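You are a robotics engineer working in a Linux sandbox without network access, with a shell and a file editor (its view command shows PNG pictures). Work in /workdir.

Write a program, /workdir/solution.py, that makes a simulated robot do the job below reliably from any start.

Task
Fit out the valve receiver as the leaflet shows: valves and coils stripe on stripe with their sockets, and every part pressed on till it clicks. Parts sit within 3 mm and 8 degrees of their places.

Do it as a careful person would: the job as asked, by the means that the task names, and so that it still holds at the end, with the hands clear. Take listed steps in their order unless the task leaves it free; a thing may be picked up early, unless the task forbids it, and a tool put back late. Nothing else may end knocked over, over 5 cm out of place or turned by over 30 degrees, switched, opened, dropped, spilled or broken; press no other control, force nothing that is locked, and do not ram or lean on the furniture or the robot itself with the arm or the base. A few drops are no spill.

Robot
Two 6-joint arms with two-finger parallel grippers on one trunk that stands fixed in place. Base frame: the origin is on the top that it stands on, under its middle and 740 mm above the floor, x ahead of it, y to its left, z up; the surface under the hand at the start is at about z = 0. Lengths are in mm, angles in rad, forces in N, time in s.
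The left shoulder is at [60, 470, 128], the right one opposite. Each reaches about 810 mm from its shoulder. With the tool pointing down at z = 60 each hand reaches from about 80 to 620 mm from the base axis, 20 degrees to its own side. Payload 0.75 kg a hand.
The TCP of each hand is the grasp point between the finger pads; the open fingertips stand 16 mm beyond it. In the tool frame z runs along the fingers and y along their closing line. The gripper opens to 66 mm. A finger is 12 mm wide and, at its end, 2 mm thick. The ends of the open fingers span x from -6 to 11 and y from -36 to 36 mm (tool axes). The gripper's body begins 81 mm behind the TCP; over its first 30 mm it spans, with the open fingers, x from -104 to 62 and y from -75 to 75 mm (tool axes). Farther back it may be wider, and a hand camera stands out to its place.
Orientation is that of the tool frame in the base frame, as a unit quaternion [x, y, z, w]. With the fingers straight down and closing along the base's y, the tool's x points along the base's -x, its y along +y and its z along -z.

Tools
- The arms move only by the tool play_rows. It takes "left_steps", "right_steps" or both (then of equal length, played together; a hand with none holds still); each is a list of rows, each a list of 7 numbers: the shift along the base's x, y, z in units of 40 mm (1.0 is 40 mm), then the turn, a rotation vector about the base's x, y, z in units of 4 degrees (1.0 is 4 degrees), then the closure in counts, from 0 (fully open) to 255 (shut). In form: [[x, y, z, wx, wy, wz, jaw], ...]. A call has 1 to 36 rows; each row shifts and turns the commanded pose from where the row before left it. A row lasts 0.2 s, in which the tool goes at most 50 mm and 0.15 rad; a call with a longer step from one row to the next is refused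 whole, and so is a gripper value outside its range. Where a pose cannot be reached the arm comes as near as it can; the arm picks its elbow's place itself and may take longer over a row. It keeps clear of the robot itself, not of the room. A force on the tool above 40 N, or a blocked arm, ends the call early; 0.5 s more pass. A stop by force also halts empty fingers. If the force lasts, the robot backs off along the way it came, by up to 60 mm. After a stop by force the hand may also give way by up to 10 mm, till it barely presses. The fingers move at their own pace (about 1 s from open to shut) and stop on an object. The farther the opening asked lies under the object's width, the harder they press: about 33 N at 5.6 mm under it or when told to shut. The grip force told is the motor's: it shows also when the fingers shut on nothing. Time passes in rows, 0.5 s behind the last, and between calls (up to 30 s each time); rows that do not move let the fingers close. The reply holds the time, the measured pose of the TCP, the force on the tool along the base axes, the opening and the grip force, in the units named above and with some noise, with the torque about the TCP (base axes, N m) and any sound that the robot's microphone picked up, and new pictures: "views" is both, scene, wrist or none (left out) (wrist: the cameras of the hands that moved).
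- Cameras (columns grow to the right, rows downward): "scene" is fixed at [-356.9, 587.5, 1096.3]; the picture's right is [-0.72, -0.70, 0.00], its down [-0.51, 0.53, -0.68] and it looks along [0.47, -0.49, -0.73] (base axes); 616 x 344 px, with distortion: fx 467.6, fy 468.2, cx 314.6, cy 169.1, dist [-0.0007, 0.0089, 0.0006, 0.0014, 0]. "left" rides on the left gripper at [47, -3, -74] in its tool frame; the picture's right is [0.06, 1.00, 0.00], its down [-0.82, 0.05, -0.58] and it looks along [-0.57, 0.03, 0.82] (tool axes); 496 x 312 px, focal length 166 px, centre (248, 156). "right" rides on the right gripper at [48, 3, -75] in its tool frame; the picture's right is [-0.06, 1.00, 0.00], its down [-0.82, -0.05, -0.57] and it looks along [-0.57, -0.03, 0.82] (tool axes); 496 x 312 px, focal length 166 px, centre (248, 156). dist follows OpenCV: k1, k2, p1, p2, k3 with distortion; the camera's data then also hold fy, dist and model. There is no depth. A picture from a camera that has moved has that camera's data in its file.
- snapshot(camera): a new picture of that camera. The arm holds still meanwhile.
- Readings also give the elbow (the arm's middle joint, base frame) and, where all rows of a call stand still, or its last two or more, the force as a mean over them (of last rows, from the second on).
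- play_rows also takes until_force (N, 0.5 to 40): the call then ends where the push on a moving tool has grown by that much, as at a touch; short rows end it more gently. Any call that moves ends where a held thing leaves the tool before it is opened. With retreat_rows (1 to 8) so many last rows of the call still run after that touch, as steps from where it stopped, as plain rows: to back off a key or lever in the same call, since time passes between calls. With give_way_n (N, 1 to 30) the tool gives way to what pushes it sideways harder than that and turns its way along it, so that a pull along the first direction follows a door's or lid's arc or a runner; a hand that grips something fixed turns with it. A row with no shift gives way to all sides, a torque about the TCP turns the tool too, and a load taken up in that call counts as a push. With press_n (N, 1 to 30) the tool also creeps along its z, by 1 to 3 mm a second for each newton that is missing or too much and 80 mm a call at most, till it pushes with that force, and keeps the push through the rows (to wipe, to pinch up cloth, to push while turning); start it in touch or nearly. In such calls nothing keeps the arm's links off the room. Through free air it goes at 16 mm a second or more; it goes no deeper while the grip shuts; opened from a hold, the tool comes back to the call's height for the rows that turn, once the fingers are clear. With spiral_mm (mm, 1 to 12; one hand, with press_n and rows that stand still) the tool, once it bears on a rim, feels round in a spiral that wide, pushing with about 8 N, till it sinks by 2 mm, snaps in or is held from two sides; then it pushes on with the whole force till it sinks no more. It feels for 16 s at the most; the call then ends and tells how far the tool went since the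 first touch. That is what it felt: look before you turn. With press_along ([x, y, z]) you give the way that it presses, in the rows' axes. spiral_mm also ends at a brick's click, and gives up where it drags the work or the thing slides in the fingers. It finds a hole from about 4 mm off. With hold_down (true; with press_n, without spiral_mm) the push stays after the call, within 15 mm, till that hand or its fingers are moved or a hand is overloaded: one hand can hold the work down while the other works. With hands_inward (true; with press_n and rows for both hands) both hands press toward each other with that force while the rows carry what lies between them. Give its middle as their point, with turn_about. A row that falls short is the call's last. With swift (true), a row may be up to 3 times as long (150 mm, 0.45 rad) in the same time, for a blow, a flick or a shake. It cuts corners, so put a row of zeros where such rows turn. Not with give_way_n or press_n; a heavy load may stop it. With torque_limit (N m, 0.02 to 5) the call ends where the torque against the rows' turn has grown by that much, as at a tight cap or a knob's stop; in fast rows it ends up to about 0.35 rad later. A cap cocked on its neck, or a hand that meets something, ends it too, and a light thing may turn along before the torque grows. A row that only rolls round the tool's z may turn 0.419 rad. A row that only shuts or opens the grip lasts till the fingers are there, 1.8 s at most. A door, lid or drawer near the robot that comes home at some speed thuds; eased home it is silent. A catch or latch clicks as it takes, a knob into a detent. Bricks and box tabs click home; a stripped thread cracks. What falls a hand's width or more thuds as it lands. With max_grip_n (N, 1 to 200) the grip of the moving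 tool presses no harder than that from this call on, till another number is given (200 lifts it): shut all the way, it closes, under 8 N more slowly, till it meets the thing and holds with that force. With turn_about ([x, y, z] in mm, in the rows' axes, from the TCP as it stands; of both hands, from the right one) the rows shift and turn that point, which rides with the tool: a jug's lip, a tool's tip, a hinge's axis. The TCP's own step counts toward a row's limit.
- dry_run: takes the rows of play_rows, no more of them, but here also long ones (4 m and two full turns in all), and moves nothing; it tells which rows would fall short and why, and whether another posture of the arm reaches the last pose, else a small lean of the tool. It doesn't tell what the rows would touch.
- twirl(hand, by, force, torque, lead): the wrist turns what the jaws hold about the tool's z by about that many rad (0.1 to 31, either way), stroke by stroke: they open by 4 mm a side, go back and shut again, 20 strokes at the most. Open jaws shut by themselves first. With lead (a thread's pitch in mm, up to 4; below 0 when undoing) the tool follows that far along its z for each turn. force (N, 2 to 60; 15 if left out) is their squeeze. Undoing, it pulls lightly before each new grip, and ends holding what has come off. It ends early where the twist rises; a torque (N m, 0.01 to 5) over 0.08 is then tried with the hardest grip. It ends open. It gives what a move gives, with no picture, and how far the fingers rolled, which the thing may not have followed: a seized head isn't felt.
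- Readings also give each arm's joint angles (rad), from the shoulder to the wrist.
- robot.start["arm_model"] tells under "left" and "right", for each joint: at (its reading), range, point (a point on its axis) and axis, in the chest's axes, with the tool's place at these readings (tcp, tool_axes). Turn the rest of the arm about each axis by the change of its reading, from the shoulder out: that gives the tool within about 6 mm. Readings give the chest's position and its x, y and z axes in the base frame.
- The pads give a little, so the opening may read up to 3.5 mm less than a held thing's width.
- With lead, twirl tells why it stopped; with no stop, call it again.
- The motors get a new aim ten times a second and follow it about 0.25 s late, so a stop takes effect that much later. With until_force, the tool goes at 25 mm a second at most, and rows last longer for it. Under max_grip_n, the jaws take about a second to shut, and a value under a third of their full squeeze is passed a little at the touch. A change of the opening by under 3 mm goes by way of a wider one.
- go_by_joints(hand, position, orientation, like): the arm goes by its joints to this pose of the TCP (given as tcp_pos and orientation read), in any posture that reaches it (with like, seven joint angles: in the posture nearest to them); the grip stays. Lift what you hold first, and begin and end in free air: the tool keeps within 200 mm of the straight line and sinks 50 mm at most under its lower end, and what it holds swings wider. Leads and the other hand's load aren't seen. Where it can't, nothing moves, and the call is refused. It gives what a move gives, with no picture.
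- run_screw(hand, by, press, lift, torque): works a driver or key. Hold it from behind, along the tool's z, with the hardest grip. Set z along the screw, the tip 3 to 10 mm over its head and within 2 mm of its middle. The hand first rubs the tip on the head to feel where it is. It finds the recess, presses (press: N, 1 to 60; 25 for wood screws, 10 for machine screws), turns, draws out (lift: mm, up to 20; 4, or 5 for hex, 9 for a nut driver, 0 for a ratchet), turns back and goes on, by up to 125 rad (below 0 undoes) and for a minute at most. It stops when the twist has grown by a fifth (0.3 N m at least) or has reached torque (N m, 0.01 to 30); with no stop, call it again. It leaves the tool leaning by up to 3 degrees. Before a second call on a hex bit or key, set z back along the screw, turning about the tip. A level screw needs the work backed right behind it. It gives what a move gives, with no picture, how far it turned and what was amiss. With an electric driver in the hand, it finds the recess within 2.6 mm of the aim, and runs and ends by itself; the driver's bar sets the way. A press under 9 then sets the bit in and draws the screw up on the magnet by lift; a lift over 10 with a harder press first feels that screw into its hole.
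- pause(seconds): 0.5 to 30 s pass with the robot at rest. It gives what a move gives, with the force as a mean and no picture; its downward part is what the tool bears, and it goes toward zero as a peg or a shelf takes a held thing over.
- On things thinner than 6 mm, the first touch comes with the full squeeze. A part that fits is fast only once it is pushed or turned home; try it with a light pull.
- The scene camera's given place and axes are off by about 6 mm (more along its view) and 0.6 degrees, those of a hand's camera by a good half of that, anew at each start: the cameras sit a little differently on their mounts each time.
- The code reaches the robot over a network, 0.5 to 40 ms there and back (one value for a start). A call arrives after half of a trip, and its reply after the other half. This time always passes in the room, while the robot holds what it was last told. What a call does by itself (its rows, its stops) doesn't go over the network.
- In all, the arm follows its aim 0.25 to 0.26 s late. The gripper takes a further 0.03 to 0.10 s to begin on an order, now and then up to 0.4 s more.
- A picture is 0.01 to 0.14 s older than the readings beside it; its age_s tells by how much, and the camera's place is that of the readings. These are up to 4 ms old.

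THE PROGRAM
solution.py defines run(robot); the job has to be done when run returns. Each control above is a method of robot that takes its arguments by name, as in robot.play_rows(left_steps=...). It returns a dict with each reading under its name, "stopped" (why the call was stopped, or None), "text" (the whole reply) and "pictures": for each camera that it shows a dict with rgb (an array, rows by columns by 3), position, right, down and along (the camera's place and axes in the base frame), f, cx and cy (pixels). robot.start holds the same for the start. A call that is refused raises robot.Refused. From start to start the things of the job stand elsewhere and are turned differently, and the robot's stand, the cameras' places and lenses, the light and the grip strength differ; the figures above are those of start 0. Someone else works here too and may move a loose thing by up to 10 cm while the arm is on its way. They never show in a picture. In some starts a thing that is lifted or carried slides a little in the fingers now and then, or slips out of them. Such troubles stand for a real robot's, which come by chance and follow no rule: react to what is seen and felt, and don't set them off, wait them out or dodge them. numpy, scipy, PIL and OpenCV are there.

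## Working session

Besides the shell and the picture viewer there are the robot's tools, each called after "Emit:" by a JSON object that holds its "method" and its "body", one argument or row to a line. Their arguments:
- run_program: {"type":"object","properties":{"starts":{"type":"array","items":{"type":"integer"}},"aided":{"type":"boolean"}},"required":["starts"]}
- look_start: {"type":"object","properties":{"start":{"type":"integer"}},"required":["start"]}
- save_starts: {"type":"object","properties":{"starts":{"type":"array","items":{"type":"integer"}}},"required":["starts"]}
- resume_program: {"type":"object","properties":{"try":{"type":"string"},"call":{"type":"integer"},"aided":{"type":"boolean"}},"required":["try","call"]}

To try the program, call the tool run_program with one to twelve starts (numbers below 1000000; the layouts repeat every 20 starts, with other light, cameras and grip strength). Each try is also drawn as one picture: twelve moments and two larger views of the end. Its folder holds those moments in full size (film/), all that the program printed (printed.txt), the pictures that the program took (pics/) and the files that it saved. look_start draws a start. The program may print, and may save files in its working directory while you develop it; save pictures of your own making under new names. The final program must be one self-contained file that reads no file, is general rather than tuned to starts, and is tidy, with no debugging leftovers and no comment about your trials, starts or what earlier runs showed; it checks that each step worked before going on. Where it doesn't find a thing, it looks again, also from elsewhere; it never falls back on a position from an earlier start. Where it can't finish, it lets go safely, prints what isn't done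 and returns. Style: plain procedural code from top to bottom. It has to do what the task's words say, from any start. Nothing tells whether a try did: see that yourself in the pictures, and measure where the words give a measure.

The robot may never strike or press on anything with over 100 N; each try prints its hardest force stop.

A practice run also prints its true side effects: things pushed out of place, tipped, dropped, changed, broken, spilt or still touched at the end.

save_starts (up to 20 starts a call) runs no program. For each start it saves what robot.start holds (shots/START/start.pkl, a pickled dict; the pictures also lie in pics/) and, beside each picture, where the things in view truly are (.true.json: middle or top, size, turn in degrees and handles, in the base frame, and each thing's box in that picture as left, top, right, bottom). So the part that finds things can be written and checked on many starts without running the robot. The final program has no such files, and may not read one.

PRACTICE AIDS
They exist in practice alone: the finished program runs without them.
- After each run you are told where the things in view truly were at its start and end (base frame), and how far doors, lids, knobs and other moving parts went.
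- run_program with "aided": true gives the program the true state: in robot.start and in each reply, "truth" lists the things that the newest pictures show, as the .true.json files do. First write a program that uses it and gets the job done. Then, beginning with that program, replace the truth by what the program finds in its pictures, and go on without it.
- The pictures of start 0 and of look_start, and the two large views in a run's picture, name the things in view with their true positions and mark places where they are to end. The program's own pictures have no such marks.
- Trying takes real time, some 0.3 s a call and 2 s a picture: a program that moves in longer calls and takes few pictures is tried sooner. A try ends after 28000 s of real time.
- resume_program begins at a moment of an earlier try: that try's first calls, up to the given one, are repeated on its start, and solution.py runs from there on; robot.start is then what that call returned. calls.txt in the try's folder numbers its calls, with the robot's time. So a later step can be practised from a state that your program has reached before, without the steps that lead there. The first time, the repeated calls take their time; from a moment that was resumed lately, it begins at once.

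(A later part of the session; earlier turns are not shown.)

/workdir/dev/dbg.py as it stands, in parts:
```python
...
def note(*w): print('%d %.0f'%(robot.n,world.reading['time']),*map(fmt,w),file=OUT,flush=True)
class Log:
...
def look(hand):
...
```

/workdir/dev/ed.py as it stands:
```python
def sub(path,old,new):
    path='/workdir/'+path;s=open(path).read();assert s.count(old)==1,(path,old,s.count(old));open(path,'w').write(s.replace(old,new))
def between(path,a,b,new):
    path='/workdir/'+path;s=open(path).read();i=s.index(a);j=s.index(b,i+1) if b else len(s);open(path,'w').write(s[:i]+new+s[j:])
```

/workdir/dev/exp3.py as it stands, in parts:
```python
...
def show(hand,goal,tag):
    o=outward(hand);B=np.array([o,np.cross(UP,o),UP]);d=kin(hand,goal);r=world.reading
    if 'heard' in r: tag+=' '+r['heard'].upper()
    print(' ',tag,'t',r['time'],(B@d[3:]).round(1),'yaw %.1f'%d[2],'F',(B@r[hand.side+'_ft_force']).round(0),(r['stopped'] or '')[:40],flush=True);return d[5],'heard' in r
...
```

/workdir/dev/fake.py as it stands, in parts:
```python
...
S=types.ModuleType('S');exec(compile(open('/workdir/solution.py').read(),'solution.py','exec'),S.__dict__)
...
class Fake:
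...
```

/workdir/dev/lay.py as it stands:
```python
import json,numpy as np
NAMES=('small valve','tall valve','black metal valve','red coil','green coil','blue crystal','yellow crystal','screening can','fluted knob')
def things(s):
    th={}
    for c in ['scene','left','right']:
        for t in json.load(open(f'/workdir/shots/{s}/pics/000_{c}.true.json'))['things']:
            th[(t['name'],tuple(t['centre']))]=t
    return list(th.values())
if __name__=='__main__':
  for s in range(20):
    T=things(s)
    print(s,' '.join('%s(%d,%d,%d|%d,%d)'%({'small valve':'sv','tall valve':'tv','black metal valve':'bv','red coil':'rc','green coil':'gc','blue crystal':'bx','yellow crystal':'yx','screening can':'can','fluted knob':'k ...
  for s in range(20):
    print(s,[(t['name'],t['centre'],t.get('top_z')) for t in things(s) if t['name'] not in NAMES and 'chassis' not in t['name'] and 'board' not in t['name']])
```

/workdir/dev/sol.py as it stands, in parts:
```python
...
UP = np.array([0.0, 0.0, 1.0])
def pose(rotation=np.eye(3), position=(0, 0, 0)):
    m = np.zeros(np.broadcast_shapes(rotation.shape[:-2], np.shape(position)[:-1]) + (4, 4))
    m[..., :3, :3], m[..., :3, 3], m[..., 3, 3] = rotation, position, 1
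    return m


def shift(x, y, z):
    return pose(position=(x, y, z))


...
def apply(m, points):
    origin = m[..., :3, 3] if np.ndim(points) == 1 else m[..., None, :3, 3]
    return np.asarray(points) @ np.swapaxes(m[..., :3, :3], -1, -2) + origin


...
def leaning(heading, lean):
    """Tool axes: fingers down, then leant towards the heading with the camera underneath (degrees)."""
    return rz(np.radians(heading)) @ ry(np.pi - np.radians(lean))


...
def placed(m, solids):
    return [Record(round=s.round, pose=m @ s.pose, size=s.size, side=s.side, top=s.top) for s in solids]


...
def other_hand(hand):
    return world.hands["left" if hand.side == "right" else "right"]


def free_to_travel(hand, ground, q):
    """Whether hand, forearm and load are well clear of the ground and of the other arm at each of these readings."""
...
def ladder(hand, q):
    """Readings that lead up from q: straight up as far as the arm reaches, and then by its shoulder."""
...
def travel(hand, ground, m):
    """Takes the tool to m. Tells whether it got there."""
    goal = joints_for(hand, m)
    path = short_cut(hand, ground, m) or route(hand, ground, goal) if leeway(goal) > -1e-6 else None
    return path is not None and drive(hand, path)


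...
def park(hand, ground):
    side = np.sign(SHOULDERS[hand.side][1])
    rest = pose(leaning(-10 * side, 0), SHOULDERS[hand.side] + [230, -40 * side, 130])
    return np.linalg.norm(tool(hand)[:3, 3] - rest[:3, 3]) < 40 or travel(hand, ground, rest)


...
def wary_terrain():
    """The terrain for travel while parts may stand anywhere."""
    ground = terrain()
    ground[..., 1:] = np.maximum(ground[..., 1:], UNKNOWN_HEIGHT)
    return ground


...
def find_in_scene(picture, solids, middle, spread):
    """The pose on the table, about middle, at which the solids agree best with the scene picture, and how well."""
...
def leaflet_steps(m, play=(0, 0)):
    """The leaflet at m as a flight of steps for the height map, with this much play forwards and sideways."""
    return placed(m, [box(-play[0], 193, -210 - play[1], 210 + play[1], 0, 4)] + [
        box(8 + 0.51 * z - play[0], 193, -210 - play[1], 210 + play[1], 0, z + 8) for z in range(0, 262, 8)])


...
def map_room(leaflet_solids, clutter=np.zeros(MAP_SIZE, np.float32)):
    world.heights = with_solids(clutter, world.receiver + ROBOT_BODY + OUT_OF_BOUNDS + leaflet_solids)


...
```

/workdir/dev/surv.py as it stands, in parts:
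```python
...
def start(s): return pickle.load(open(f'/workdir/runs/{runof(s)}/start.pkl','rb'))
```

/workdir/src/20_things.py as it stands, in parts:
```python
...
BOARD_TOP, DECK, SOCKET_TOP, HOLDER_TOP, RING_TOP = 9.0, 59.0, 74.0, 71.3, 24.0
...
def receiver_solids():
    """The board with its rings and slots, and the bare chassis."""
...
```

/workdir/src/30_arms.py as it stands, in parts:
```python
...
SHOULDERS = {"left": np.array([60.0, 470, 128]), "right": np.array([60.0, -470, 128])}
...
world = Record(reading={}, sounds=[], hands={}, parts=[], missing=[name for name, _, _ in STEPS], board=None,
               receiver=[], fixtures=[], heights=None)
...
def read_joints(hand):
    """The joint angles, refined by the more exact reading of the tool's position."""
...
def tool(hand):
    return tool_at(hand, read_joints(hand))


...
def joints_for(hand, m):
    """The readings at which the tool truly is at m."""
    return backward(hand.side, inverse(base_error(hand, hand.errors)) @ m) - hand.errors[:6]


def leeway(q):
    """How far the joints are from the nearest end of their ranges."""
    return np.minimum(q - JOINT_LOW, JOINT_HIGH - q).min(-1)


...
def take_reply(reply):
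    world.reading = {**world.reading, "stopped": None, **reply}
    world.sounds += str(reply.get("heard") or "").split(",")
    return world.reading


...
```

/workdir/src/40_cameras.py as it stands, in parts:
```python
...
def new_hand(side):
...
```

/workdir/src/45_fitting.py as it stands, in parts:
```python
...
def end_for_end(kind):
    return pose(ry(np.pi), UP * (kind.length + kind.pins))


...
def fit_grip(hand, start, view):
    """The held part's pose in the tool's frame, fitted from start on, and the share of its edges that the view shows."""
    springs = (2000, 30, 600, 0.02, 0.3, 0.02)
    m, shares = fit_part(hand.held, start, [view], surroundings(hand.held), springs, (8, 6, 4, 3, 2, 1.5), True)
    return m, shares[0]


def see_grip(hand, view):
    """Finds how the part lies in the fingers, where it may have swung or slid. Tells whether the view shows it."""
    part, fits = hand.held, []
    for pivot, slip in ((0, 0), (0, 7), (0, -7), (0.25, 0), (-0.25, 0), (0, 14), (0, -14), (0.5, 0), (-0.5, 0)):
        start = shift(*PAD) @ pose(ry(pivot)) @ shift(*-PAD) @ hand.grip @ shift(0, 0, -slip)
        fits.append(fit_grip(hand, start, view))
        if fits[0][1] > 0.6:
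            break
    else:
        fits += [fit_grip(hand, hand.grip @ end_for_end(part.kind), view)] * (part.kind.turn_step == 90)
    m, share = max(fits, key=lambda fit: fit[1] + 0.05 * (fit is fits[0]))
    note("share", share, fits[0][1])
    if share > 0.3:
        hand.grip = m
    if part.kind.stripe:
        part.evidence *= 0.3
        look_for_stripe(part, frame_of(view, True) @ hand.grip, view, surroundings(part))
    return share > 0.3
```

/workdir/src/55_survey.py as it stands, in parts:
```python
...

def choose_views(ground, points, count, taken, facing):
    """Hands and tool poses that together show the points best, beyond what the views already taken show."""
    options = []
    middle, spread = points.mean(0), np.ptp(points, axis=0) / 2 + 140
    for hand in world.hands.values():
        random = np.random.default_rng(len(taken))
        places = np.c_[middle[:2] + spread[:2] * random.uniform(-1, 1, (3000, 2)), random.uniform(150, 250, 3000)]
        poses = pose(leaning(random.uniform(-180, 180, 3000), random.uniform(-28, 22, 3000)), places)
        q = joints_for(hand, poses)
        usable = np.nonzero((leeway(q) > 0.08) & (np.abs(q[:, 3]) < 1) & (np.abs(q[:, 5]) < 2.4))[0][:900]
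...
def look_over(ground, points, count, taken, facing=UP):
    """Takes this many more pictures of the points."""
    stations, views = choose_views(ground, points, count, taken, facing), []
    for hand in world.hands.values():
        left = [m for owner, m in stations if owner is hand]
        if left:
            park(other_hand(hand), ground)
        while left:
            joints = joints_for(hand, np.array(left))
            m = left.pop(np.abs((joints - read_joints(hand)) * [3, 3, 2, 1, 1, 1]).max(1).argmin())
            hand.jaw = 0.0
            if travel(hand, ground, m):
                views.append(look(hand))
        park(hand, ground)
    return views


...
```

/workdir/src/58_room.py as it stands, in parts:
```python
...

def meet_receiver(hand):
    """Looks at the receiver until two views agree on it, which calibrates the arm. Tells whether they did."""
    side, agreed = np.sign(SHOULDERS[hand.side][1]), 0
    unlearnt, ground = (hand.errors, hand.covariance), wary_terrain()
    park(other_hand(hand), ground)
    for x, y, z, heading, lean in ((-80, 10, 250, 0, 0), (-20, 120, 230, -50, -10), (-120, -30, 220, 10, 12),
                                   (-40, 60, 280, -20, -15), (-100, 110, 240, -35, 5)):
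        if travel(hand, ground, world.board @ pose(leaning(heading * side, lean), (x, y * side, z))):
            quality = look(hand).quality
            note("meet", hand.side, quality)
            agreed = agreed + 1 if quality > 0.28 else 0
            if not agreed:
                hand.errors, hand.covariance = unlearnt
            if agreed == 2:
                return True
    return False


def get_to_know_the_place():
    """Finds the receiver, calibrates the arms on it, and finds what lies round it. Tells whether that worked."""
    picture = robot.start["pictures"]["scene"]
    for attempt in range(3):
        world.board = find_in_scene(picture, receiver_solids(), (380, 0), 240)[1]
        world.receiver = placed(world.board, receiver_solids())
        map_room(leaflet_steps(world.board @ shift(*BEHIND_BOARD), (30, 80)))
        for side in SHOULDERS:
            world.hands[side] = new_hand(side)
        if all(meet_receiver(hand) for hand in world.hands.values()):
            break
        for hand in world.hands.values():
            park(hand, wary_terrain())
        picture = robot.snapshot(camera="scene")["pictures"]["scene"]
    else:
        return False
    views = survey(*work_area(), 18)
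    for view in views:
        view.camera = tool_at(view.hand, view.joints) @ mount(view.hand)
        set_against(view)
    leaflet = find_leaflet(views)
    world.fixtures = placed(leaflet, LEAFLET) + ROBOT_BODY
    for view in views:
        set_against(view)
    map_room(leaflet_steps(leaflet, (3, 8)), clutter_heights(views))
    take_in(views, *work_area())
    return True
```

```bash
cd /workdir; cat src/90_run.py dev/dbg.py dev/fake.py dev/build.py; cat /tmp/fake/notes.txt | head -30
```

```text
# ---------------------------------------------------------------- the job

STUCK = 70.0


def seat_of(step):
    _, place, height = STEPS[step]
    return world.board @ pose(rz(-np.pi / 2), (*place, height))


def steps_for(part):
    return [step for step, (name, _, _) in enumerate(STEPS) if name == part.kind.name]


def loose_parts():
    return [part for part in world.parts if not part.seated and not part.lost]


def carry_on(hand, plan, may_fit):
    """Brings the held part to its seat or, failing that, to a resting place."""
    part = hand.held
    if abs(wrap(part.stripe - plan.stripe)) > 0.2:
        plan = make_plan(part, plan.seat, plan.ground)
    for _ in range(5):
        target = choose_target(hand, plan, may_fit and (stripe_seen(part) or not part.kind.stripe))
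        note("target", target.cost, target.fits, target.pose[:3, 3], target.pose[:3, 2])
        if target.cost >= NEVER:
            break
        if target.fits:
            press_home(hand, terrain(), plan.seat)
            may_fit = False
        elif not put_down(hand, terrain(), target.pose):
            plan.resting[np.linalg.norm(plan.rests[:, :3, 3] - target.pose[:3, 3], axis=1) < 1] += 20
        if not hand.held or check_grip(hand) is None:
            return
    lay_aside(hand)


def move_part(part, plan, may_fit):
    """Picks the part up once, and fits it or puts it down where it is better placed."""
    choice = choose_grasp(part, plan, terrain([part]), may_fit)
    hand = choice.hand
    note("choice", part.kind.name, choice.cost, hand.side, part.pose @ choice.approach, apply(choice.grasp, PAD)[2])
    park(other_hand(hand), terrain())
    if look_before(hand, terrain(), part.pose @ choice.approach):
        if not still_there(part, hand) or may_fit and abs(wrap(part.stripe - plan.stripe)) > 0.25:
            return
        if pick_up(part, choice):
            part.failures = []
            return carry_on(hand, plan, may_fit)
    part.failures.append((hand.side, choice.grasp))


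def clear_ahead(step):
    """Moves those parts out that will be hard to get at once the parts before them are fitted."""
    for _ in range(5):
        find_lost()
        urgent = []
        for part in loose_parts():
            last = steps_for(part)[-1]
            fitted = [s for k in range(step, last) for s in placed(seat_of(k), KINDS[STEPS[k][0]].hull)]
            later = terrain([other for other in loose_parts() if steps_for(other)[-1] <= last], fitted)
            grasps = grasp_set(part.kind)
            if not fitted or access_cost(list(world.hands.values()), later, part.kind, part.pose @ grasps.poses,
                                         passing_width(part.kind, part.pose, grasps.width)).min() < 4:
                continue
            plan = make_plan(part, seat_of(last), terrain([part], fitted))
            cost = choose_grasp(part, plan, terrain([part]), False).cost
            if cost < min(choose_grasp(part, plan, later, True).cost - 3, STUCK):
                urgent.append((cost, part, plan))
        if not urgent:
            return
        note("early")
        move_part(*min(urgent, key=lambda option: option[0])[1:], False)


def make_room(part, plan, cost):
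    """Moves a neighbour away if that makes the part much easier to take. Tells whether there was one."""
    place = part.pose[:3, 3]
    near = [other for other in loose_parts() if other is not part and np.linalg.norm(other.pose[:3, 3] - place) < 190]
    near.sort(key=lambda other: np.linalg.norm(other.pose[:3, 3] - place))
    for group in [[other] for other in near] + [near]:
        if choose_grasp(part, plan, terrain([part] + group), True).cost < min(cost - 14, STUCK):
            for other in group:
                ground = terrain([other], [cone(place[0], place[1], 0, 100, 90, 90)])
                other_plan = make_plan(other, seat_of(steps_for(other)[-1]), ground)
                if choose_grasp(other, other_plan, terrain([other]), False).cost < STUCK:
                    note("make room")
                    move_part(other, other_plan, False)
                    return True
    return False


def fit_step(step):
    """Fits one part of the leaflet. Tells whether that worked."""
    searches = 0
    for _ in range(16):
        find_lost()
        options = [(choose_grasp(part, plan, plan.ground, True).cost, part, plan) for part in loose_parts()
                   if step in steps_for(part) for plan in [make_plan(part, seat_of(step), terrain([part]))]]
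        cost, part, plan = min(options, key=lambda option: option[0], default=(NEVER, None, None))
        if part and cost > 30 and make_room(part, plan, cost):
            continue
        if cost < NEVER:
            move_part(part, plan, True)
            if part.seated:
                return True
        elif searches < 2:
            searches += 1
            if part:
                part.lost = True
            else:
                search_everywhere()
        else:
            break
    return False


def fit_out(done):
    """Takes the leaflet's steps in order, noting those that are done. Nothing goes over an empty seat."""
    for step, (name, place, _) in enumerate(STEPS):
        if all(earlier in done for earlier in range(step) if STEPS[earlier][1] == place):
            clear_ahead(step)
            note("STEP", step, name)
            if fit_step(step):
                done.append(step)


def run(given_robot):
    global robot
    robot, done = given_robot, []
    take_reply(robot.start)
    try:
        if get_to_know_the_place():
            fit_out(done)
    except robot.Refused as refusal:
        print("The robot refused a call:", refusal)
    for hand in world.hands.values():
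        if hand.held:
            lay_aside(hand)
        park(hand, terrain())
    undone = [name for step, (name, _, _) in enumerate(STEPS) if step not in done]
    print("Not fitted: " + ", ".join(undone) if undone else "Every part is pressed home.")
import pickle,time,os,sys,traceback
np.set_printoptions(precision=1,suppress=True,linewidth=200)
cv2.setNumThreads(1)
OUT=open('notes.txt','w');TRUTH=[]
def desc(M): return '(%d,%d,%d h%d l%d r%d)'%(*M[:3,3],np.degrees(np.arctan2(-M[0,1],M[1,1])),np.degrees(np.arctan2(-M[2,0],-M[2,2])),np.degrees(np.arcsin(M[2,1])))
def fmt(w):
    if isinstance(w,np.ndarray): return desc(w) if w.shape==(4,4) else '['+' '.join(('%.2f' if abs(np.linalg.norm(w)-1)<1e-6 else '%.1f')%x for x in w)+']'
    if isinstance(w,(float,np.floating)): return '%.2f'%w
    if isinstance(w,(list,tuple)): return '['+' '.join(fmt(x) for x in w if x!='')+']'
    return str(w)
def note(*w): print('%d %.0f'%(robot.n,world.reading['time']),*map(fmt,w),file=OUT,flush=True)
class Log:
    def __init__(s,r): s.r=r;s.start=r.start;s.Refused=r.Refused;s.n=0
    def __getattr__(s,n):
        def f(**k):
            r=getattr(s.r,n)(**k);s.n+=1
            if r.get('stopped') or r.get('heard'): note('!!',n,r.get('stopped'),r.get('heard'))
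            return r
        return f
def TRUE(): return shift(374,-64,0)@inverse(world.board)
_look=look;NV=[0]
def look(hand):
    v=_look(hand);v.truth=world.reading.get('truth') or [];v.n=robot.n;k=hand.held
    d=dict(n=robot.n,rgb=cv2.imencode('.png',v.image.astype(np.uint8))[1],board=world.board,camera=v.camera,q=v.quality,side=hand.side,mount=v.mount,width=opening(hand),joints=v.joints,errors=hand.errors,truth=v.truth,tool=tool(hand),by=sys._getframe(1).f_code.co_name+'/'+sys._getframe(2).f_code.co_name,
           held=k and (k.kind.name,hand.grip,k.stripe),parts=[(p.kind.name,p.pose,p.stripe,p.seated,bool(p.hand)) for p in world.parts])
    with open('views%d.pkl'%(NV[0]//100),'ab') as f: pickle.dump(d,f)
    NV[0]+=1
    if k:
        c=apply(TRUE()@tool(hand)@hand.grip,UP*k.kind.length/2);T=[t for t in v.truth if t['name']==k.kind.name]
        if T: t=min(T,key=lambda t:np.linalg.norm(c-t['centre']));note('   true held',np.array(t['centre'])-c,t['yaw'],t['tilt'])
    return v
_run=run
def run(r):
    t0=time.time()
    try: _run(Log(r))
    except Exception: traceback.print_exc(file=OUT);print(traceback.format_exc()[-400:])
    note('END');print('real %.0f cpu %.0f calls %d views %d seated %d'%(time.time()-t0,time.process_time(),robot.n,NV[0],sum(p.seated for p in world.parts)))
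# kinematic stand-in for the robot, to catch coding errors: renders with cast()
import sys,pickle,types,os,numpy as np,cv2,json
sys.path.insert(0,'/workdir/dev');import lay
s=int(sys.argv[1]);os.makedirs('/tmp/fake',exist_ok=True);os.chdir('/tmp/fake');os.system('rm -f views*.pkl')
S=types.ModuleType('S');exec(compile(open('/workdir/solution.py').read(),'solution.py','exec'),S.__dict__)
from scipy.spatial.transform import Rotation as Ro
st=pickle.load(open(f'/workdir/shots/{s}/start.pkl','rb'))
class Fake:
    Refused=KeyboardInterrupt
    def __init__(f):
        f.t=0;f.M={h:S.pose(Ro.from_quat(st[h+'_orientation']).as_matrix(),st[h+'_tcp_pos']) for h in S.SHOULDERS};f.w={h:66. for h in f.M};f.held={h:None for h in f.M}
        f.mount={h:S.inverse(f.M[h])@S.pose(Ro.from_matrix(np.c_[p['right'],p['down'],p['along']]).as_matrix(),p['position']) for h in f.M for p in [st['pictures'][h]]}
        f.P=[]
        for t in lay.things(s):
            if t['name'] in S.KINDS:
                k=S.KINDS[t['name']];a=S.rz(np.radians(t['yaw']+90*(t['name']=='tall valve')))@S.rx(np.radians(t['tilt']));f.P.append([k,S.pose(a,np.array(t['centre'])-a[:,2]*k.length/2)])
        f.start=f.read();f.start['pictures']={h:dict(st['pictures'][h],rgb=f.render(h)) for h in f.M};f.start['pictures']['scene']=st['pictures']['scene']
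    def render(f,h):
        c=f.M[h]@f.mount[h];px=np.stack(np.meshgrid(np.arange(496.),np.arange(312.)),-1).reshape(-1,2)
        so=S.placed(S.shift(374,-64,0),S.receiver_solids())+S.placed(S.shift(565,-64,0),S.LEAFLET)+S.TABLE+[x for k,m in f.P for x in S.placed(m,k.solids+([S.box(-1.7,1.7,-k.stripe-.4,-k.stripe+1,14.5,28.5,S.WHITE)] if k.stripe else []))]
        im=S.cast(so,c[:3,3],S.rays_of(c,px))[2].reshape(312,496,3);im[S.finger_mask(f.mount[h],f.w[h],0)>0]=30
        return cv2.GaussianBlur(im,(0,0),.7).astype(np.uint8)
    def read(f):
        r=dict(time=f.t,stopped=None,text='')
        for h,M in f.M.items():
            q=S.backward(h,M)*([-1,1,1,-1,1,-1] if h=='left' else 1)
            r.update({h+'_tcp_pos':M[:3,3].copy(),h+'_orientation':Ro.from_matrix(M[:3,:3]).as_quat(),h+'_gripper_width':f.w[h],h+'_ft_force':[0.,0.,0.],h+'_joint angles':[q[0],q[1],0,*q[2:]]})
        r['truth']=[dict(name=k.name,centre=list(S.apply(m,S.UP*k.length/2).round()),yaw=round(np.degrees(np.arctan2(m[0,2],-m[1,2]) if m[2,2]<.7 else np.arctan2(m[1,0],m[0,0]))),tilt=round(np.degrees(np.arccos(min(m[2,2],1))))) for k,m in f.P]
        return r
    def snapshot(f,camera): return dict(pictures={camera:dict(rgb=f.render(camera))},truth=f.read()['truth'],stopped=None)
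    def play_rows(f,left_steps=None,right_steps=None,turn_about=None,**k):
        heard=None
        for h,rows in(('left',left_steps),('right',right_steps)):
            if rows is None: continue
            assert 1<=len(rows)<=36
            for r in np.array(rows):
                assert np.linalg.norm(r[:3])<=1.25 and np.linalg.norm(r[3:6])*4<=8.6,r
                f.t+=.2;f.M[h]=S.nudged(f.M[h],np.r_[np.radians(r[3:6]*4),r[:3]*40]);w=66*(1-r[6]/255)
                if f.held[h] and w>f.w[h]: f.held[h]=None
                if not f.held[h] and w<1:
                    for p in f.P:
                        c=S.apply(S.inverse(p[1])@f.M[h],S.PAD)
                        if np.hypot(*c[:2])<14 and 0<c[2]<p[0].length: f.held[h]=(p,S.inverse(f.M[h])@p[1]);f.w[h]=min(p[0].holds,key=lambda x:abs(x[0]-c[2]))[1]-1
                if f.held[h]:
                    p=f.held[h][0];p[1]=f.M[h]@f.held[h][1]
                    for n,xy,z in S.STEPS:
                        if n==p[0].name and np.hypot(*(p[1][:2,3]-xy-[374,-64]))<4 and p[1][2,3]<z:
                            f.M[h][2,3]+=z-p[1][2,3];p[1][2,3]=z;heard='snap'
                else: f.w[h]=w
        f.t+=.5;r=f.read()
        if heard: r['heard']=heard
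        return r
S.run(Fake())
import glob,sys
s=''.join(open(f).read() for f in sorted(glob.glob('/workdir/src/*.py')))
open('/workdir/dev/sol.py','w').write(s)
if len(sys.argv)>1: s='import os\nos.environ["OPENBLAS_NUM_THREADS"]="1"\n'+s+'\n\n'+open(sys.argv[1]).read()
open('/workdir/solution.py','w').write(s.rstrip()+'\n')
3 5 meet left 0.66
Traceback (most recent call last):
  File "solution.py", line 2165, in run
    try: _run(Log(r))
         ~~~~^^^^^^^^
  File "solution.py", line 2119, in run
    if get_to_know_the_place():
       ~~~~~~~~~~~~~~~~~~~~~^^
  File "solution.py", line 1545, in get_to_know_the_place
    picture = robot.snapshot(camera="scene")["pictures"]["scene"]
              ~~~~~~~~~~~~~~^^^^^^^^^^^^^^^^
  File "solution.py", line 2146, in f
    r=getattr(s.r,n)(**k);s.n+=1
  File "/workdir/dev/fake.py", line 30, in snapshot
    def snapshot(f,camera): return dict(pictures={camera:dict(rgb=f.render(camera))},truth=f.read()['truth'],stopped=None)
                                                                  ~~~~~~~~^^^^^^^^
  File "/workdir/dev/fake.py", line 19, in render
    c=f.M[h]@f.mount[h];px=np.stack(np.meshgrid(np.arange(496.),np.arange(312.)),-1).reshape(-1,2)
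      ~~~^^^
KeyError: 'scene'
4 8 END
```

```bash
cd /workdir/dev; sed -i 's/^S.run(Fake())/if __name__=="__main__": S.run(Fake())/' fake.py
cat > t_trav.py <<'E'
import sys;sys.argv=['x','2']
from fake import *
f=Fake();S.robot=S.Log(f);S.take_reply(f.start);w=S.world
pic=f.start['pictures']['scene']
w.board=S.find_in_scene(pic,S.receiver_solids(),(380,0),240)[1];print(w.board[:3,3])
w.receiver=S.placed(w.board,S.receiver_solids())
S.map_room(S.leaflet_steps(w.board@S.shift(*S.BEHIND_BOARD),(30,80)))
for side in S.SHOULDERS: w.hands[side]=S.new_hand(side)
g=S.wary_terrain()
for hand in w.hands.values():
    side=np.sign(S.SHOULDERS[hand.side][1])
    print(hand.side,'park other',S.park(S.other_hand(hand),g),S.tool(S.other_hand(hand))[:3,3])
    for x,y,z,heading,lean in ((-80, 10, 250, 0, 0), (-20, 120, 230, -50, -10), (-120, -30, 220, 10, 12),(-40, 60, 280, -20, -15), (-100, 110, 240, -35, 5)):
        m=w.board@S.pose(S.leaning(heading*side,lean),(x,y*side,z));q=S.joints_for(hand,m)
        print(m[:3,3],q.round(2),round(S.leeway(q),2),S.free_to_travel(hand,g,S.ladder(hand,q)).astype(int),S.free_to_travel(hand,g,S.ladder(hand,S.read_joints(hand))).astype(int),S.travel(hand,g,m))
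E
python3 t_trav.py 2>&1 | head -30
```

```text
[382. -62.   0.]
left park other True [ 287.6 -430.6  258.6]
[302. -52. 250.] [-1.1  0.9  0.2  0.   2.1 -1.1] -0.22 [1 1 1 1 1 1 1 1 1 1 1 1 1] [1 1 1 1 1 1 1 1 1 1 1 1 1] False
[362.  58. 230.] [-0.9  0.9  0.2 -0.   2.2 -0.1] -0.22 [1 1 1 1 1 1 1 1 1 1 1 1 1] [1 1 1 1 1 1 1 1 1 1 1 1 1] False
[262. -92. 220.] [-1.3  0.9  0.2  0.2  2.  -1.4] -0.22 [1 1 1 1 1 1 1 1 1 1 1 1 1] [1 1 1 1 1 1 1 1 1 1 1 1 1] False
[342.  -2. 280.] [-1.   0.8  0.2 -0.2  2.3 -0.8] -0.22 [1 1 1 1 1 1 1 1 1 1 1 1 1] [1 1 1 1 1 1 1 1 1 1 1 1 1] False
[282.  48. 240.] [-1.1  0.4  1.   0.   1.7 -0.5] 0.45 [1 1 1 1 1 1 1 1 1 1 1 1 1] [1 1 1 1 1 1 1 1 1 1 1 1 1] True
right park other True [287.  430.9 261.2]
[302. -72. 250.] [ 1.   0.4  0.9 -0.   1.8  1. ] 0.32 [1 1 1 1 1 1 1 1 1 1 1 1 1] [1 1 1 1 1 1 1 1 1 1 1 1 1] True
[ 362. -182.  230.] [ 0.8  0.3  1.1 -0.   1.9 -0.1] 0.27 [1 1 1 1 1 1 1 1 1 1 1 1 1] [1 1 1 1 1 1 1 1 1 1 1 1 1] True
[262. -32. 220.] [ 1.2  0.4  1.  -0.2  1.7  1.4] 0.47 [1 1 1 1 1 1 1 1 1 1 1 1 1] [1 1 1 1 1 1 1 1 1 1 1 1 1] True
[ 342. -122.  280.] [0.8 0.7 0.4 0.2 2.3 0.6] -0.16 [1 1 1 1 1 1 1 1 1 1 1 1 1] [1 1 1 1 1 1 1 1 1 1 1 1 1] False
[ 282. -172.  240.] [ 0.9 -0.   1.6 -0.   1.5  0.3] 0.61 [1 1 1 1 1 1 1 1 1 1 1 1 1] [1 1 1 1 1 1 1 1 1 1 1 1 1] True
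```

```bash
cd /workdir/dev; cat ed.py; cat t_meet.py | head -40; python3 - <<'E'
from ed import *
sub('/workdir/src/55_survey.py','''def choose_views(ground, points, count, taken, facing):
    """Hands and tool poses that together show the points best, beyond what the views already taken show."""''','''def choose_views(hands, ground, points, count, taken=(), facing=UP):
    """Hands and tool poses that together show the points best, beyond what the views already taken show."""''')
sub('/workdir/src/55_survey.py','''    for hand in world.hands.values():
        random =''','''    for hand in hands:
        random =''')
sub('/workdir/src/55_survey.py','choose_views(ground, points, count, taken, facing), []','choose_views(world.hands.values(), ground, points, count, taken, facing), []')
between('/workdir/src/58_room.py','def meet_receiver','def get_to_know','''def meet_receiver(hand):
    """Looks at the receiver until two views agree on it, which calibrates the arm. Tells whether they did."""
    agreed, unlearnt, ground = 0, (hand.errors, hand.covariance), wary_terrain()
    park(other_hand(hand), ground)
    landmarks = apply(world.board, [(x, y, SOCKET_TOP) for x in range(-90, 91, 30) for y in range(-150, 151, 30)])
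    for _, m in choose_views([hand], ground + 50, landmarks + 50 * UP, 5):
        if travel(hand, ground, m):
            quality = look(hand).quality
            note("meet", hand.side, quality, m)
            agreed = agreed + 1 if quality > 0.28 else 0
            if not agreed:
                hand.errors, hand.covariance = unlearnt
            if agreed == 2:
                return True
    return False


''')
sub('/workdir/src/45_fitting.py','''        fits += [fit_grip(hand, hand.grip @ end_for_end(part.kind), view)] * (part.kind.turn_step == 90)
''','''        if part.kind.turn_step == 90:
            fits.append(fit_grip(hand, hand.grip @ end_for_end(part.kind), view))
''')
E
cd ..; python3 dev/build.py dev/dbg.py; cd dev; time timeout 560 python3 fake.py 2 2>&1 | tail -5; head -50 /tmp/fake/notes.txt | cut -c1-250
```

```text
def sub(path,old,new):
    path='/workdir/'+path;s=open(path).read();assert s.count(old)==1,(path,old,s.count(old));open(path,'w').write(s.replace(old,new))
def between(path,a,b,new):
    path='/workdir/'+path;s=open(path).read();i=s.index(a);j=s.index(b,i+1) if b else len(s);open(path,'w').write(s[:i]+new+s[j:])
from surv import *
import time
cv2.setNumThreads(1)
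for s in range(20+int(sys.argv[1]),40,2):
    st=start(s);S.robot=S.Record(start=st);S.take_reply(st);sc,b=S.find_in_scene(st['pictures']['scene'],S.receiver_solids(),(380,0),200)
    S.world.board=b;S.world.receiver=S.placed(b,S.receiver_solids());L=load(runof(s));cams=pickle.load(open(f'/workdir/runs/{runof(s)}/cams.pkl','rb'));out=[]
    T=b@S.inverse(S.shift(374,-64,0))
    for side in S.SHOULDERS:
        P=np.array([(374+x,-64+y,59) for x in(-80,0,80) for y in(-140,-70,0,70,140)],float)
        I=[i for i,d in enumerate(L) if d['side']==side];I.sort(key=lambda i:-(1-S.sample(S.finger_mask(L[i]['mount'],66),S.project(cams[i],P))).sum()+np.linalg.norm(cams[i][:3,3]-P.mean(0))/100)
        for i in I[:2]:
            h=S.new_hand(side);d=pic(L[i]);S.read_joints=lambda h:d['joints'];t0=time.time();v=S.locate_camera(h,d['rgb']);e=S.difference(v.camera,T@cams[i])
            out.append('%.2f/%.2f %3.0f %.1f'%(v.quality,d['q'],np.linalg.norm(e[3:]),np.degrees(np.linalg.norm(e[:3]))))
    print(s,'%.2f'%sc,b[:2,3]-[374,-64],' | '.join(out),'%.1fs'%(time.time()-t0),flush=True)
    c=f.M[h]@f.mount[h];px=np.stack(np.meshgrid(np.arange(496.),np.arange(312.)),-1).reshape(-1,2)
      ~~~^^^
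KeyError: 'scene'

real 6 cpu 9 calls 4 views 1 seated 0
3 5 meet left 0.66
Traceback (most recent call last):
  File "solution.py", line 2165, in run
    try: _run(Log(r))
         ~~~~^^^^^^^^
  File "solution.py", line 2119, in run
    if get_to_know_the_place():
       ~~~~~~~~~~~~~~~~~~~~~^^
  File "solution.py", line 1545, in get_to_know_the_place
    picture = robot.snapshot(camera="scene")["pictures"]["scene"]
              ~~~~~~~~~~~~~~^^^^^^^^^^^^^^^^
  File "solution.py", line 2146, in f
    r=getattr(s.r,n)(**k);s.n+=1
  File "/workdir/dev/fake.py", line 30, in snapshot
    def snapshot(f,camera): return dict(pictures={camera:dict(rgb=f.render(camera))},truth=f.read()['truth'],stopped=None)
                                                                  ~~~~~~~~^^^^^^^^
  File "/workdir/dev/fake.py", line 19, in render
    c=f.M[h]@f.mount[h];px=np.stack(np.meshgrid(np.arange(496.),np.arange(312.)),-1).reshape(-1,2)
      ~~~^^^
KeyError: 'scene'
4 8 ENDTraceback (most recent call last):
  File "<stdin>", line 2, in <module>
  File "/workdir/dev/ed.py", line 2, in sub
    path='/workdir/'+path;s=open(path).read();assert s.count(old)==1,(path,old,s.count(old));open(path,'w').write(s.replace(old,new))
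                            ~~~~^^^^^^
FileNotFoundError: [Errno 2] No such file or directory: '/workdir//workdir/src/55_survey.py'

real	0m6.737s
user	0m8.505s
sys	0m0.209s
```

```bash
cd /workdir/dev; python3 - <<'E'
from ed import *
sub('src/55_survey.py','''def choose_views(ground, points, count, taken, facing):
''','''def choose_views(hands, ground, points, count, taken=(), facing=UP):
''')
sub('src/55_survey.py','''    for hand in world.hands.values():
        random =''','''    for hand in hands:
        random =''')
sub('src/55_survey.py','choose_views(ground, points, count, taken, facing), []','choose_views(world.hands.values(), ground, points, count, taken, facing), []')
between('src/58_room.py','def meet_receiver','def get_to_know','''def meet_receiver(hand):
    """Looks at the receiver until two views agree on it, which calibrates the arm. Tells whether they did."""
    agreed, unlearnt, ground = 0, (hand.errors, hand.covariance), wary_terrain()
    park(other_hand(hand), ground)
    landmarks = apply(world.board, [(x, y, SOCKET_TOP) for x in range(-90, 91, 30) for y in range(-150, 151, 30)])
    for _, m in choose_views([hand], ground + 50, landmarks + 50 * UP, 5):
        if travel(hand, ground, m):
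            quality = look(hand).quality
            note("meet", hand.side, quality, m)
            agreed = agreed + 1 if quality > 0.28 else 0
            if not agreed:
                hand.errors, hand.covariance = unlearnt
            if agreed == 2:
                return True
    return False


''')
sub('src/45_fitting.py','''        fits += [fit_grip(hand, hand.grip @ end_for_end(part.kind), view)] * (part.kind.turn_step == 90)
''','''        if part.kind.turn_step == 90:
            fits.append(fit_grip(hand, hand.grip @ end_for_end(part.kind), view))
''')
E
cd ..; python3 dev/build.py dev/dbg.py; cd dev; time timeout 560 python3 fake.py 2 2>&1 | tail -5; head -50 /tmp/fake/notes.txt | cut -c1-250
```

```text
    if isinstance(w,(list,tuple)): return '['+' '.join(fmt(x) for x in w if x!='')+']'
                                                                            ^^^^^
ValueError: The truth value of an array with more than one element is ambiguous. Use a.any() or a.all()

real 38 cpu 44 calls 49 views 22 seated 0
3 9 meet left 0.61 (350,49,213 h-101 l2 r0)
5 11 meet left 0.63 (291,-60,218 h-83 l21 r0)
8 18 meet right 0.66 (358,-27,225 h-67 l-22 r0)
10 23 meet right 0.66 (311,-27,226 h10 l7 r0)
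Traceback (most recent call last):
  File "solution.py", line 2165, in run
    try: _run(Log(r))
         ~~~~^^^^^^^^
  File "solution.py", line 2119, in run
    if get_to_know_the_place():
       ~~~~~~~~~~~~~~~~~~~~~^^
  File "solution.py", line 1557, in get_to_know_the_place
    take_in(views, *work_area())
    ~~~~~~~^^^^^^^^^^^^^^^^^^^^^
  File "solution.py", line 1400, in take_in
    note("picked", [(p.kind.name, middle_of(p), p.promise, p.ends) for p in found])
    ~~~~^^^^^^^^^^^^^^^^^^^^^^^^^^^^^^^^^^^^^^^^^^^^^^^^^^^^^^^^^^^^^^^^^^^^^^^^^^^
  File "solution.py", line 2141, in note
    def note(*w): print('%d %.0f'%(robot.n,world.reading['time']),*map(fmt,w),file=OUT,flush=True)
                  ~~~~~^^^^^^^^^^^^^^^^^^^^^^^^^^^^^^^^^^^^^^^^^^^^^^^^^^^^^^^^^^^^^^^^^^^^^^^^^^^
  File "solution.py", line 2139, in fmt
    if isinstance(w,(list,tuple)): return '['+' '.join(fmt(x) for x in w if x!='')+']'
                                              ~~~~~~~~^^^^^^^^^^^^^^^^^^^^^^^^^^^^
  File "solution.py", line 2139, in <genexpr>
    if isinstance(w,(list,tuple)): return '['+' '.join(fmt(x) for x in w if x!='')+']'
                                                       ~~~^^^
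  File "solution.py", line 2139, in fmt
    if isinstance(w,(list,tuple)): return '['+' '.join(fmt(x) for x in w if x!='')+']'
                                              ~~~~~~~~^^^^^^^^^^^^^^^^^^^^^^^^^^^^
  File "solution.py", line 2139, in <genexpr>
    if isinstance(w,(list,tuple)): return '['+' '.join(fmt(x) for x in w if x!='')+']'
                                                                            ^^^^^
ValueError: The truth value of an array with more than one element is ambiguous. Use a.any() or a.all()
49 84 END
real	0m38.650s
user	0m43.950s
sys	0m0.411s
```

```bash
cd /workdir/dev; python3 - <<'E'
from ed import *
sub('dev/dbg.py',"if x!='')","if not (isinstance(x,str) and x==''))")
E
cd ..; python3 dev/build.py dev/dbg.py; cd dev; time timeout 570 python3 fake.py 2 2>&1 | tail -5; grep -v -e swoop -e lower /tmp/fake/notes.txt | head -90 | cut -c1-700
```

```text
Not fitted: yellow crystal
real 182 cpu 214 calls 581 views 164 seated 11
3 9 meet left 0.61 (350,49,213 h-101 l2 r0)
5 11 meet left 0.63 (291,-60,218 h-83 l21 r0)
8 18 meet right 0.66 (358,-27,225 h-67 l-22 r0)
10 23 meet right 0.66 (311,-27,226 h10 l7 r0)
49 84 picked [[green coil [428.1 -400.0 15.9] 1.14 0.56] [small valve [313.0 190.0 23.9] 1.07 0.78] [tall valve [520.0 -53.0 30.0] 1.06 0.64] [screening can [480.0 193.0 56.1] 1.06 1.00] [red coil [243.9 -178.0 24.0] 1.05 0.23] [black metal valve [184.0 -134.1 42.1] 1.03 1.00] [small valve [234.9 121.0 24.0] 1.02 0.70] [screening can [414.0 129.0 56.1] 1.00 1.00] [fluted knob [237.8 56.0 20.1] 0.93 1.00] [fluted knob [205.0 223.0 15.0] 0.92 1.00] [blue crystal [254.9 -78.0 13.8] 0.90 0.58]]
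55 99 picked []
61 110 picked []
66 122 picked []
66 122 early
66 122 choice tall valve 35.29 left (512,-7,40 h111 l-21 r0) 92.40
68 126 promise 0.97
68 126 seen [-0.0 -0.0 -0.1] [0.2 0.0 -0.0] stripe 0.01 355.00 0.64
70 127 promise 0.92
70 127 seen [-0.0 -0.0 -0.2] [0.3 0.0 -0.0] stripe 0.00 356.00 0.64
70 127 pick open 44.50 pose [526.8 -108.3 23.8] [-0.12 0.99 0.11]
71 129 early
71 129 choice tall valve 37.08 left (520,-41,41 h-67 l38 r-14) 59.76
74 140 promise 0.82
74 140 seen [0.0 -0.0 0.3] [-0.6 -0.1 0.0] stripe 0.00 356.00 0.64
76 141 promise 0.86
76 141 seen [-0.0 0.0 0.0] [-0.0 0.0 0.0] stripe 0.00 354.00 0.64
76 141 pick open 66.00 pose [526.7 -108.3 24.1] [-0.12 0.99 0.10]
80 146 shut 43 expected 44.00
82 147    true held [-2.3 -0.5 0.4] -173 84
82 147 share 0.63 0.23
82 147 grip 0.69 43 [-32.7 0.1 65.1] [0.54 -0.00 -0.84] stripe 0.00 354.00
82 147 target 17.73 False [376.6 196.1 9.3] [0.00 0.00 1.00]
84 153    true held [-0.6 2.3 2.7] 56 17
84 153 share 0.61 0.61
84 153 grip 0.64 43 [-31.3 -0.1 64.3] [0.53 0.00 -0.85] stripe 0.00 354.00
84 153 line up (369,198,80 h164 l-32 r0) True
90 160 down [-0.0 -0.0 -1.1] [-0.0 0.0 -0.0] 0.00
92 162 STEP 0 small valve
92 162 choice small valve 27.62 left (249,124,30 h14 l1 r0) 52.63
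94 169 promise 0.99
94 169 seen [0.2 -0.1 -0.4] [0.1 -0.3 0.0] stripe 0.00 11.00 0.70
96 170 promise 1.01
96 170 seen [-0.1 0.0 0.1] [-0.0 0.1 -0.0] stripe 0.00 9.00 0.70
96 170 pick open 46.00 pose [195.3 111.1 25.4] [0.97 0.24 -0.03]
100 175 shut 27 expected 28
102 176    true held [-0.2 -0.5 0.5] 104 92
102 176 share 0.81 0.81
102 176 grip 0.77 27 [55.9 -0.0 2.9] [-1.00 0.00 0.07] stripe 0.00 6.00
102 176 target 27.79 False [133.0 137.0 15.0] [0.71 -0.71 0.00]
104 178    true held [0.1 0.5 0.5] 45 91
104 178 share 0.85 0.85
104 178 grip 0.49 27 [55.9 -0.0 3.0] [-1.00 0.00 0.07] stripe 0.00 4.00
104 178 line up (172,97,21 h-45 l3 r0) True
107 182 down [0.0 0.0 0.8] [-0.0 0.0 -0.0] 0.00
109 184 choice small valve 14.33 right (183,86,20 h-45 l-17 r0) 62.40
112 191 promise 0.98
112 191 seen [0.1 0.1 1.1] [0.3 0.3 0.0] stripe 0.00 2.00 0.70
114 192 promise 0.99
114 192 seen [0.0 -0.0 0.2] [-0.0 -0.0 -0.0] stripe 0.00 1.00 0.70
114 192 pick open 60.00 pose [133.1 137.0 16.2] [0.71 -0.71 -0.01]
118 197 shut 27 expected 28
120 198    true held [0.0 0.0 -0.1] 45 91
120 198 share 0.88 0.88
120 198 grip 0.64 27 [66.0 0.0 27.5] [-0.95 -0.00 -0.31] stripe 0.04 0.00
120 198 target 14.79 False [376.6 -317.1 9.3] [0.00 0.00 1.00]
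123 207    true held [0.0 -0.5 -0.1] -150 1
123 207 share 0.86 0.86
123 207 grip 0.65 27 [66.0 0.1 27.5] [-0.95 -0.00 -0.31] stripe 0.00 359.00
123 207 line up (379,-321,80 h119 l71 r0) True
129 214 down [0.0 -0.0 -1.1] [-0.0 -0.0 -0.0] 0.00
131 216 choice small valve 4.66 right (374,-315,59 h-30 l32 r0) 34.03
134 225 promise 0.82
134 225 seen [-0.1 0.1 -1.0] [-0.1 -0.2 0.0] stripe 1.00 1.36 0.70
136 226 promise 0.91
136 226 seen [-0.1 -0.0 0.1] [0.1 0.0 0.0] stripe 1.81 0.16 0.70
136 226 pick open 62.00 pose [376.4 -317.0 8.4] [-0.00 -0.00 1.00]
140 231 shut 27 expected 28
142 232    true held [0.6 -0.1 0.1] -150 2
142 232 share 0.86 0.86
142 232 grip 0.75 27 [23.9 -0.1 43.4] [-0.53 0.00 -0.85] stripe 1.49 -0.45
142 232 target 4.74 True [440.6 55.4 61.0] [0.00 0.00 1.00]
144 235    true held [-0.3 -0.2 -0.0] -89 1
144 235 share 0.86 0.86
144 235 grip 0.74 27 [23.8 -0.1 43.4] [-0.53 0.00 -0.85] stripe 1.44 -0.50
144 235 line up (438,53,110 h30 l32 r0) True
150 242 !! play_rows None snap
150 244 push [-0.9 -1.2 -0.0] [-0.0 -0.0 -0.0] 0.00 [snap]
153 246 promise 0.87
153 246 left [-1.1 -1.4 0.3] [-0.1 0.0 0.0]
153 246 STEP 1 small valve
153 246 choice small valve 25.82 left (299,194,31 h-18 l3 r0) 23.63
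156 252 promise 1.00
156 252 seen [0.1 0.0 0.1] [0.0 0.1 -0.0] stripe 0.00 13.00 0.78
158 252 promise 1.01
158 252 seen [-0.0 -0.0 0.3] [0.1 0.2 0.0] stripe 0.00 11.00 0.78
real	3m2.141s
user	3m33.252s
sys	0m0.915s
```

```bash
cd /workdir/dev; python3 -c "
import lay
for t in lay.things(2): print(t['name'],t['centre'],t['yaw'],t['tilt'])" | head -20; grep -n picked /tmp/fake/notes.txt | cut -c1-200; grep -c . /tmp/fake/notes.txt; grep -e STEP -e choice -e LOST -e room -e early /tmp/fake/notes.txt | cut -c1-150 | tail -42; cat data.py vw.py | head -60
```

```text
small valve [305.0, 188.0, 24.0] 71.0 91
small valve [227.0, 119.0, 24.0] 104.0 92
tall valve [512.0, -55.0, 30.0] 97.0 84
black metal valve [176.0, -136.0, 42.0] -115.0 0
red coil [236.0, -180.0, 24.0] -88.0 91
green coil [420.0, -402.0, 16.0] 15.0 89
blue crystal [247.0, -80.0, 14.0] -46.0 90
screening can [472.0, 191.0, 56.0] -90.0 0
fluted knob [230.0, 54.0, 20.0] 1.0 0
screening can [406.0, 127.0, 56.0] 66.0 0
fluted knob [197.0, 221.0, 15.0] 13.0 20
receiver chassis [374.0, -64.0, 65.0] -90.0 0
blue work board [374.0, -64.0, 13.0] -90.0 0
receiver leaflet [656.0, -56.0, 133.0] -89.0 0
5:49 84 picked [[green coil [428.1 -400.0 15.9] 1.14 0.56] [small valve [313.0 190.0 23.9] 1.07 0.78] [tall valve [520.0 -53.0 30.0] 1.06 0.64] [screening can [480.0 193.0 56.1] 1.06 1.00] [red coil [
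6:55 99 picked []
7:61 110 picked []
8:66 122 picked []
440:447 671 picked [[yellow crystal [81.2 347.2 4.9] -0.07 0.04]]
441:453 684 picked [[yellow crystal [81.2 347.2 4.9] -0.07 0.04]]
442:458 694 picked [[yellow crystal [79.5 -369.0 4.7] -0.13 0.00]]
443:464 709 picked [[yellow crystal [79.5 -369.0 4.7] -0.13 0.00]]
444:498 760 picked [[yellow crystal [81.7 345.7 5.3] -0.03 0.01]]
445:504 773 picked [[yellow crystal [81.7 345.7 5.3] -0.03 0.01]]
446:509 782 picked [[yellow crystal [75.9 -369.0 4.6] -0.11 0.01]]
447:515 798 picked [[yellow crystal [82.0 -360.0 4.8] -0.13 0.00]]
531
66 122 early
66 122 choice tall valve 35.29 left (512,-7,40 h111 l-21 r0) 92.40
71 129 early
71 129 choice tall valve 37.08 left (520,-41,41 h-67 l38 r-14) 59.76
92 162 STEP 0 small valve
92 162 choice small valve 27.62 left (249,124,30 h14 l1 r0) 52.63
109 184 choice small valve 14.33 right (183,86,20 h-45 l-17 r0) 62.40
131 216 choice small valve 4.66 right (374,-315,59 h-30 l32 r0) 34.03
153 246 STEP 1 small valve
153 246 choice small valve 25.82 left (299,194,31 h-18 l3 r0) 23.63
171 267 choice small valve 11.90 right (183,86,20 h-45 l-17 r0) 62.40
193 299 choice small valve 2.35 right (376,-318,45 h-74 l11 r0) 20.07
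215 329 STEP 2 screening can
215 329 choice screening can 1.74 left (479,195,75 h-89 l32 r0) 50.03
241 360 STEP 3 screening can
241 360 choice screening can 5.51 left (418,131,72 h-150 l51 r0) 49.86
266 394 STEP 4 red coil
266 394 choice red coil 26.07 right (240,-176,29 h167 l-18 r0) 34.40
287 426 choice red coil 10.11 right (480,-313,74 h-75 l22 r0) 49.22
309 458 STEP 5 green coil
309 458 choice green coil 10.92 right (437,-433,21 h-74 l-36 r0) 61.86
329 485 choice green coil 1.62 right (375,-316,45 h-15 l22 r0) 20.22
351 514 STEP 6 tall valve
351 514 choice tall valve 7.76 left (376,194,86 h105 l22 r0) 61.22
354 522 choice tall valve 10.15 left (381,195,83 h-149 l38 r-15) 59.77
357 531 choice tall valve 8.39 left (377,192,86 h-16 l12 r13) 61.22
359 537 choice tall valve 9.06 left (377,192,86 h14 l20 r15) 61.22
361 540 choice tall valve 13.05 left (378,191,85 h105 l37 r1) 61.22
382 568 STEP 7 black metal valve
382 568 choice black metal valve 3.95 right (181,-135,33 h30 l31 r0) 18.03
385 574 choice black metal valve 5.00 right (184,-133,35 h-149 l22 r0) 19.22
388 582 choice black metal valve 3.50 right (181,-132,33 h-29 l31 r0) 18.03
391 591 choice black metal valve 3.90 right (181,-133,33 h0 l31 r0) 18.03
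412 617 STEP 8 yellow crystal
515 798 STEP 9 blue crystal
515 798 choice blue crystal 6.74 right (242,-90,26 h-135 l-8 r0) 30.67
536 829 STEP 10 fluted knob
536 829 choice fluted knob 0.29 left (205,220,27 h-75 l7 r0) 7.22
558 856 STEP 11 fluted knob
558 856 choice fluted knob 0.99 right (237,55,33 h44 l21 r0) 7.22
import sys,glob,pickle,numpy as np,cv2
sys.path.insert(0,'/workdir/dev')
from vw import *
np.set_printoptions(precision=1,suppress=True,linewidth=200)
def load(run):
    L=[]
    for p in sorted(glob.glob(f'/workdir/runs/{run}/views*.pkl')): L+=seq(p)
    for v in L: v['run']=run
    return L
def pic(v):
    if v['rgb'].ndim!=3: v=dict(v,rgb=cv2.imdecode(v['rgb'],1))
    return v
import sys,pickle,numpy as np,cv2
sys.path.insert(0,'/workdir/dev')
def seq(p):
    f=open(p,'rb');L=[]
    while True:
        try: L.append(pickle.load(f))
        except (EOFError,pickle.UnpicklingError): return L
def views(run): return seq(f'/workdir/runs/{run}/views.pkl')
def montage(ims,cols,path,s=1,labels=None):
    out=[]
    for j,im in enumerate(ims):
        im=cv2.resize(np.ascontiguousarray(im[:,:,::-1]),None,fx=s,fy=s,interpolation=cv2.INTER_CUBIC)
        if labels: cv2.putText(im,str(labels[j]),(3,14),0,0.45,(0,255,255),1)
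        out.append(im)
    H=max(o.shape[0] for o in out);W=max(o.shape[1] for o in out)
    out=[cv2.copyMakeBorder(o,0,H-o.shape[0],0,W-o.shape[1],0) for o in out]
    while len(out)%cols: out.append(np.zeros_like(out[0]))
    cv2.imwrite(path,np.vstack([np.hstack(out[i:i+cols]) for i in range(0,len(out),cols)]))
def virtual(v,c,half=60,n=300,up=(0,0,1)):
    """undistorted crop looking at c, half mm wide"""
    cam=v['camera'];o=cam[:3,3];z=np.array(c,float)-o;d=np.linalg.norm(z);z/=d
    u=np.array(up,float)
    if abs(u@z)>.97: u=-cam[:3,1]
    x=np.cross(z,u);x/=np.linalg.norm(x);y=np.cross(z,x)
    g=(np.arange(n)-n/2+.5)*2*half/n
    P=np.array(c)+g[None,:,None]*x+g[:,None,None]*y
    p=(P-o)@cam[:3,:3];uv=(p[...,:2]/np.maximum(p[...,2:],1e-3)*166+[247.5,155.5]).astype(np.float32)
    return cv2.remap(v['rgb'],uv,None,cv2.INTER_CUBIC),P
def mkview(v):
    from sol import Record,log_colour,finger_mask
    return Record(rgb=v['rgb'],image=v['rgb'].astype(np.float32),camera=v['camera'],mount=v['mount'],mask=finger_mask(v['mount'],v['width']),width=v['width'])
def draw(view,sets,centre,half=50,S=4,gamma=.75):
    """crop about the projected centre with model edges"""
    from sol import model_edges,project
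    c=np.rint(project(view.camera,np.array(centre,float)));x0,y0=c-half
    A=np.array([[S,0,-x0*S],[0,S,-y0*S]],float);im=cv2.warpAffine(view.rgb,A,(2*half*S,2*half*S),flags=cv2.INTER_CUBIC)
    im=(255*(im/255.)**gamma).astype(np.uint8)
    for own,others,col in sets:
        e=model_edges(own,others,view.camera,view.mask,2.5)
        for p in project(view.camera,e.points): cv2.circle(im,tuple(int(round(t)) for t in A[:,:2]@p+A[:,2]),1,col,-1)
    return im
def plot(series,title='',w=620,h=200):
    im=np.full((h,w,3),255,np.uint8)
    for k,(y,col) in enumerate(series):
        y=np.asarray(y,float);lo,hi=y.min(),y.max()+1e-9;p=np.c_[np.linspace(8,w-8,len(y)),h-8-(y-lo)/(hi-lo)*(h-30)].astype(np.int32)
        cv2.polylines(im,[p],False,col,1,cv2.LINE_AA);[cv2.circle(im,tuple(map(int,x)),2,col,-1) for x in p];cv2.putText(im,'%.2f..%.2f'%(lo,hi),(90+170*k,14),0,.45,col)
    cv2.putText(im,title,(3,14),0,.45,(0,0,0));return imTraceback (most recent call last):
  File "<string>", line 3, in <module>
    for t in lay.things(2): print(t['name'],t['centre'],t['yaw'],t['tilt'])
                                                        ~^^^^^^^
KeyError: 'yaw'
```

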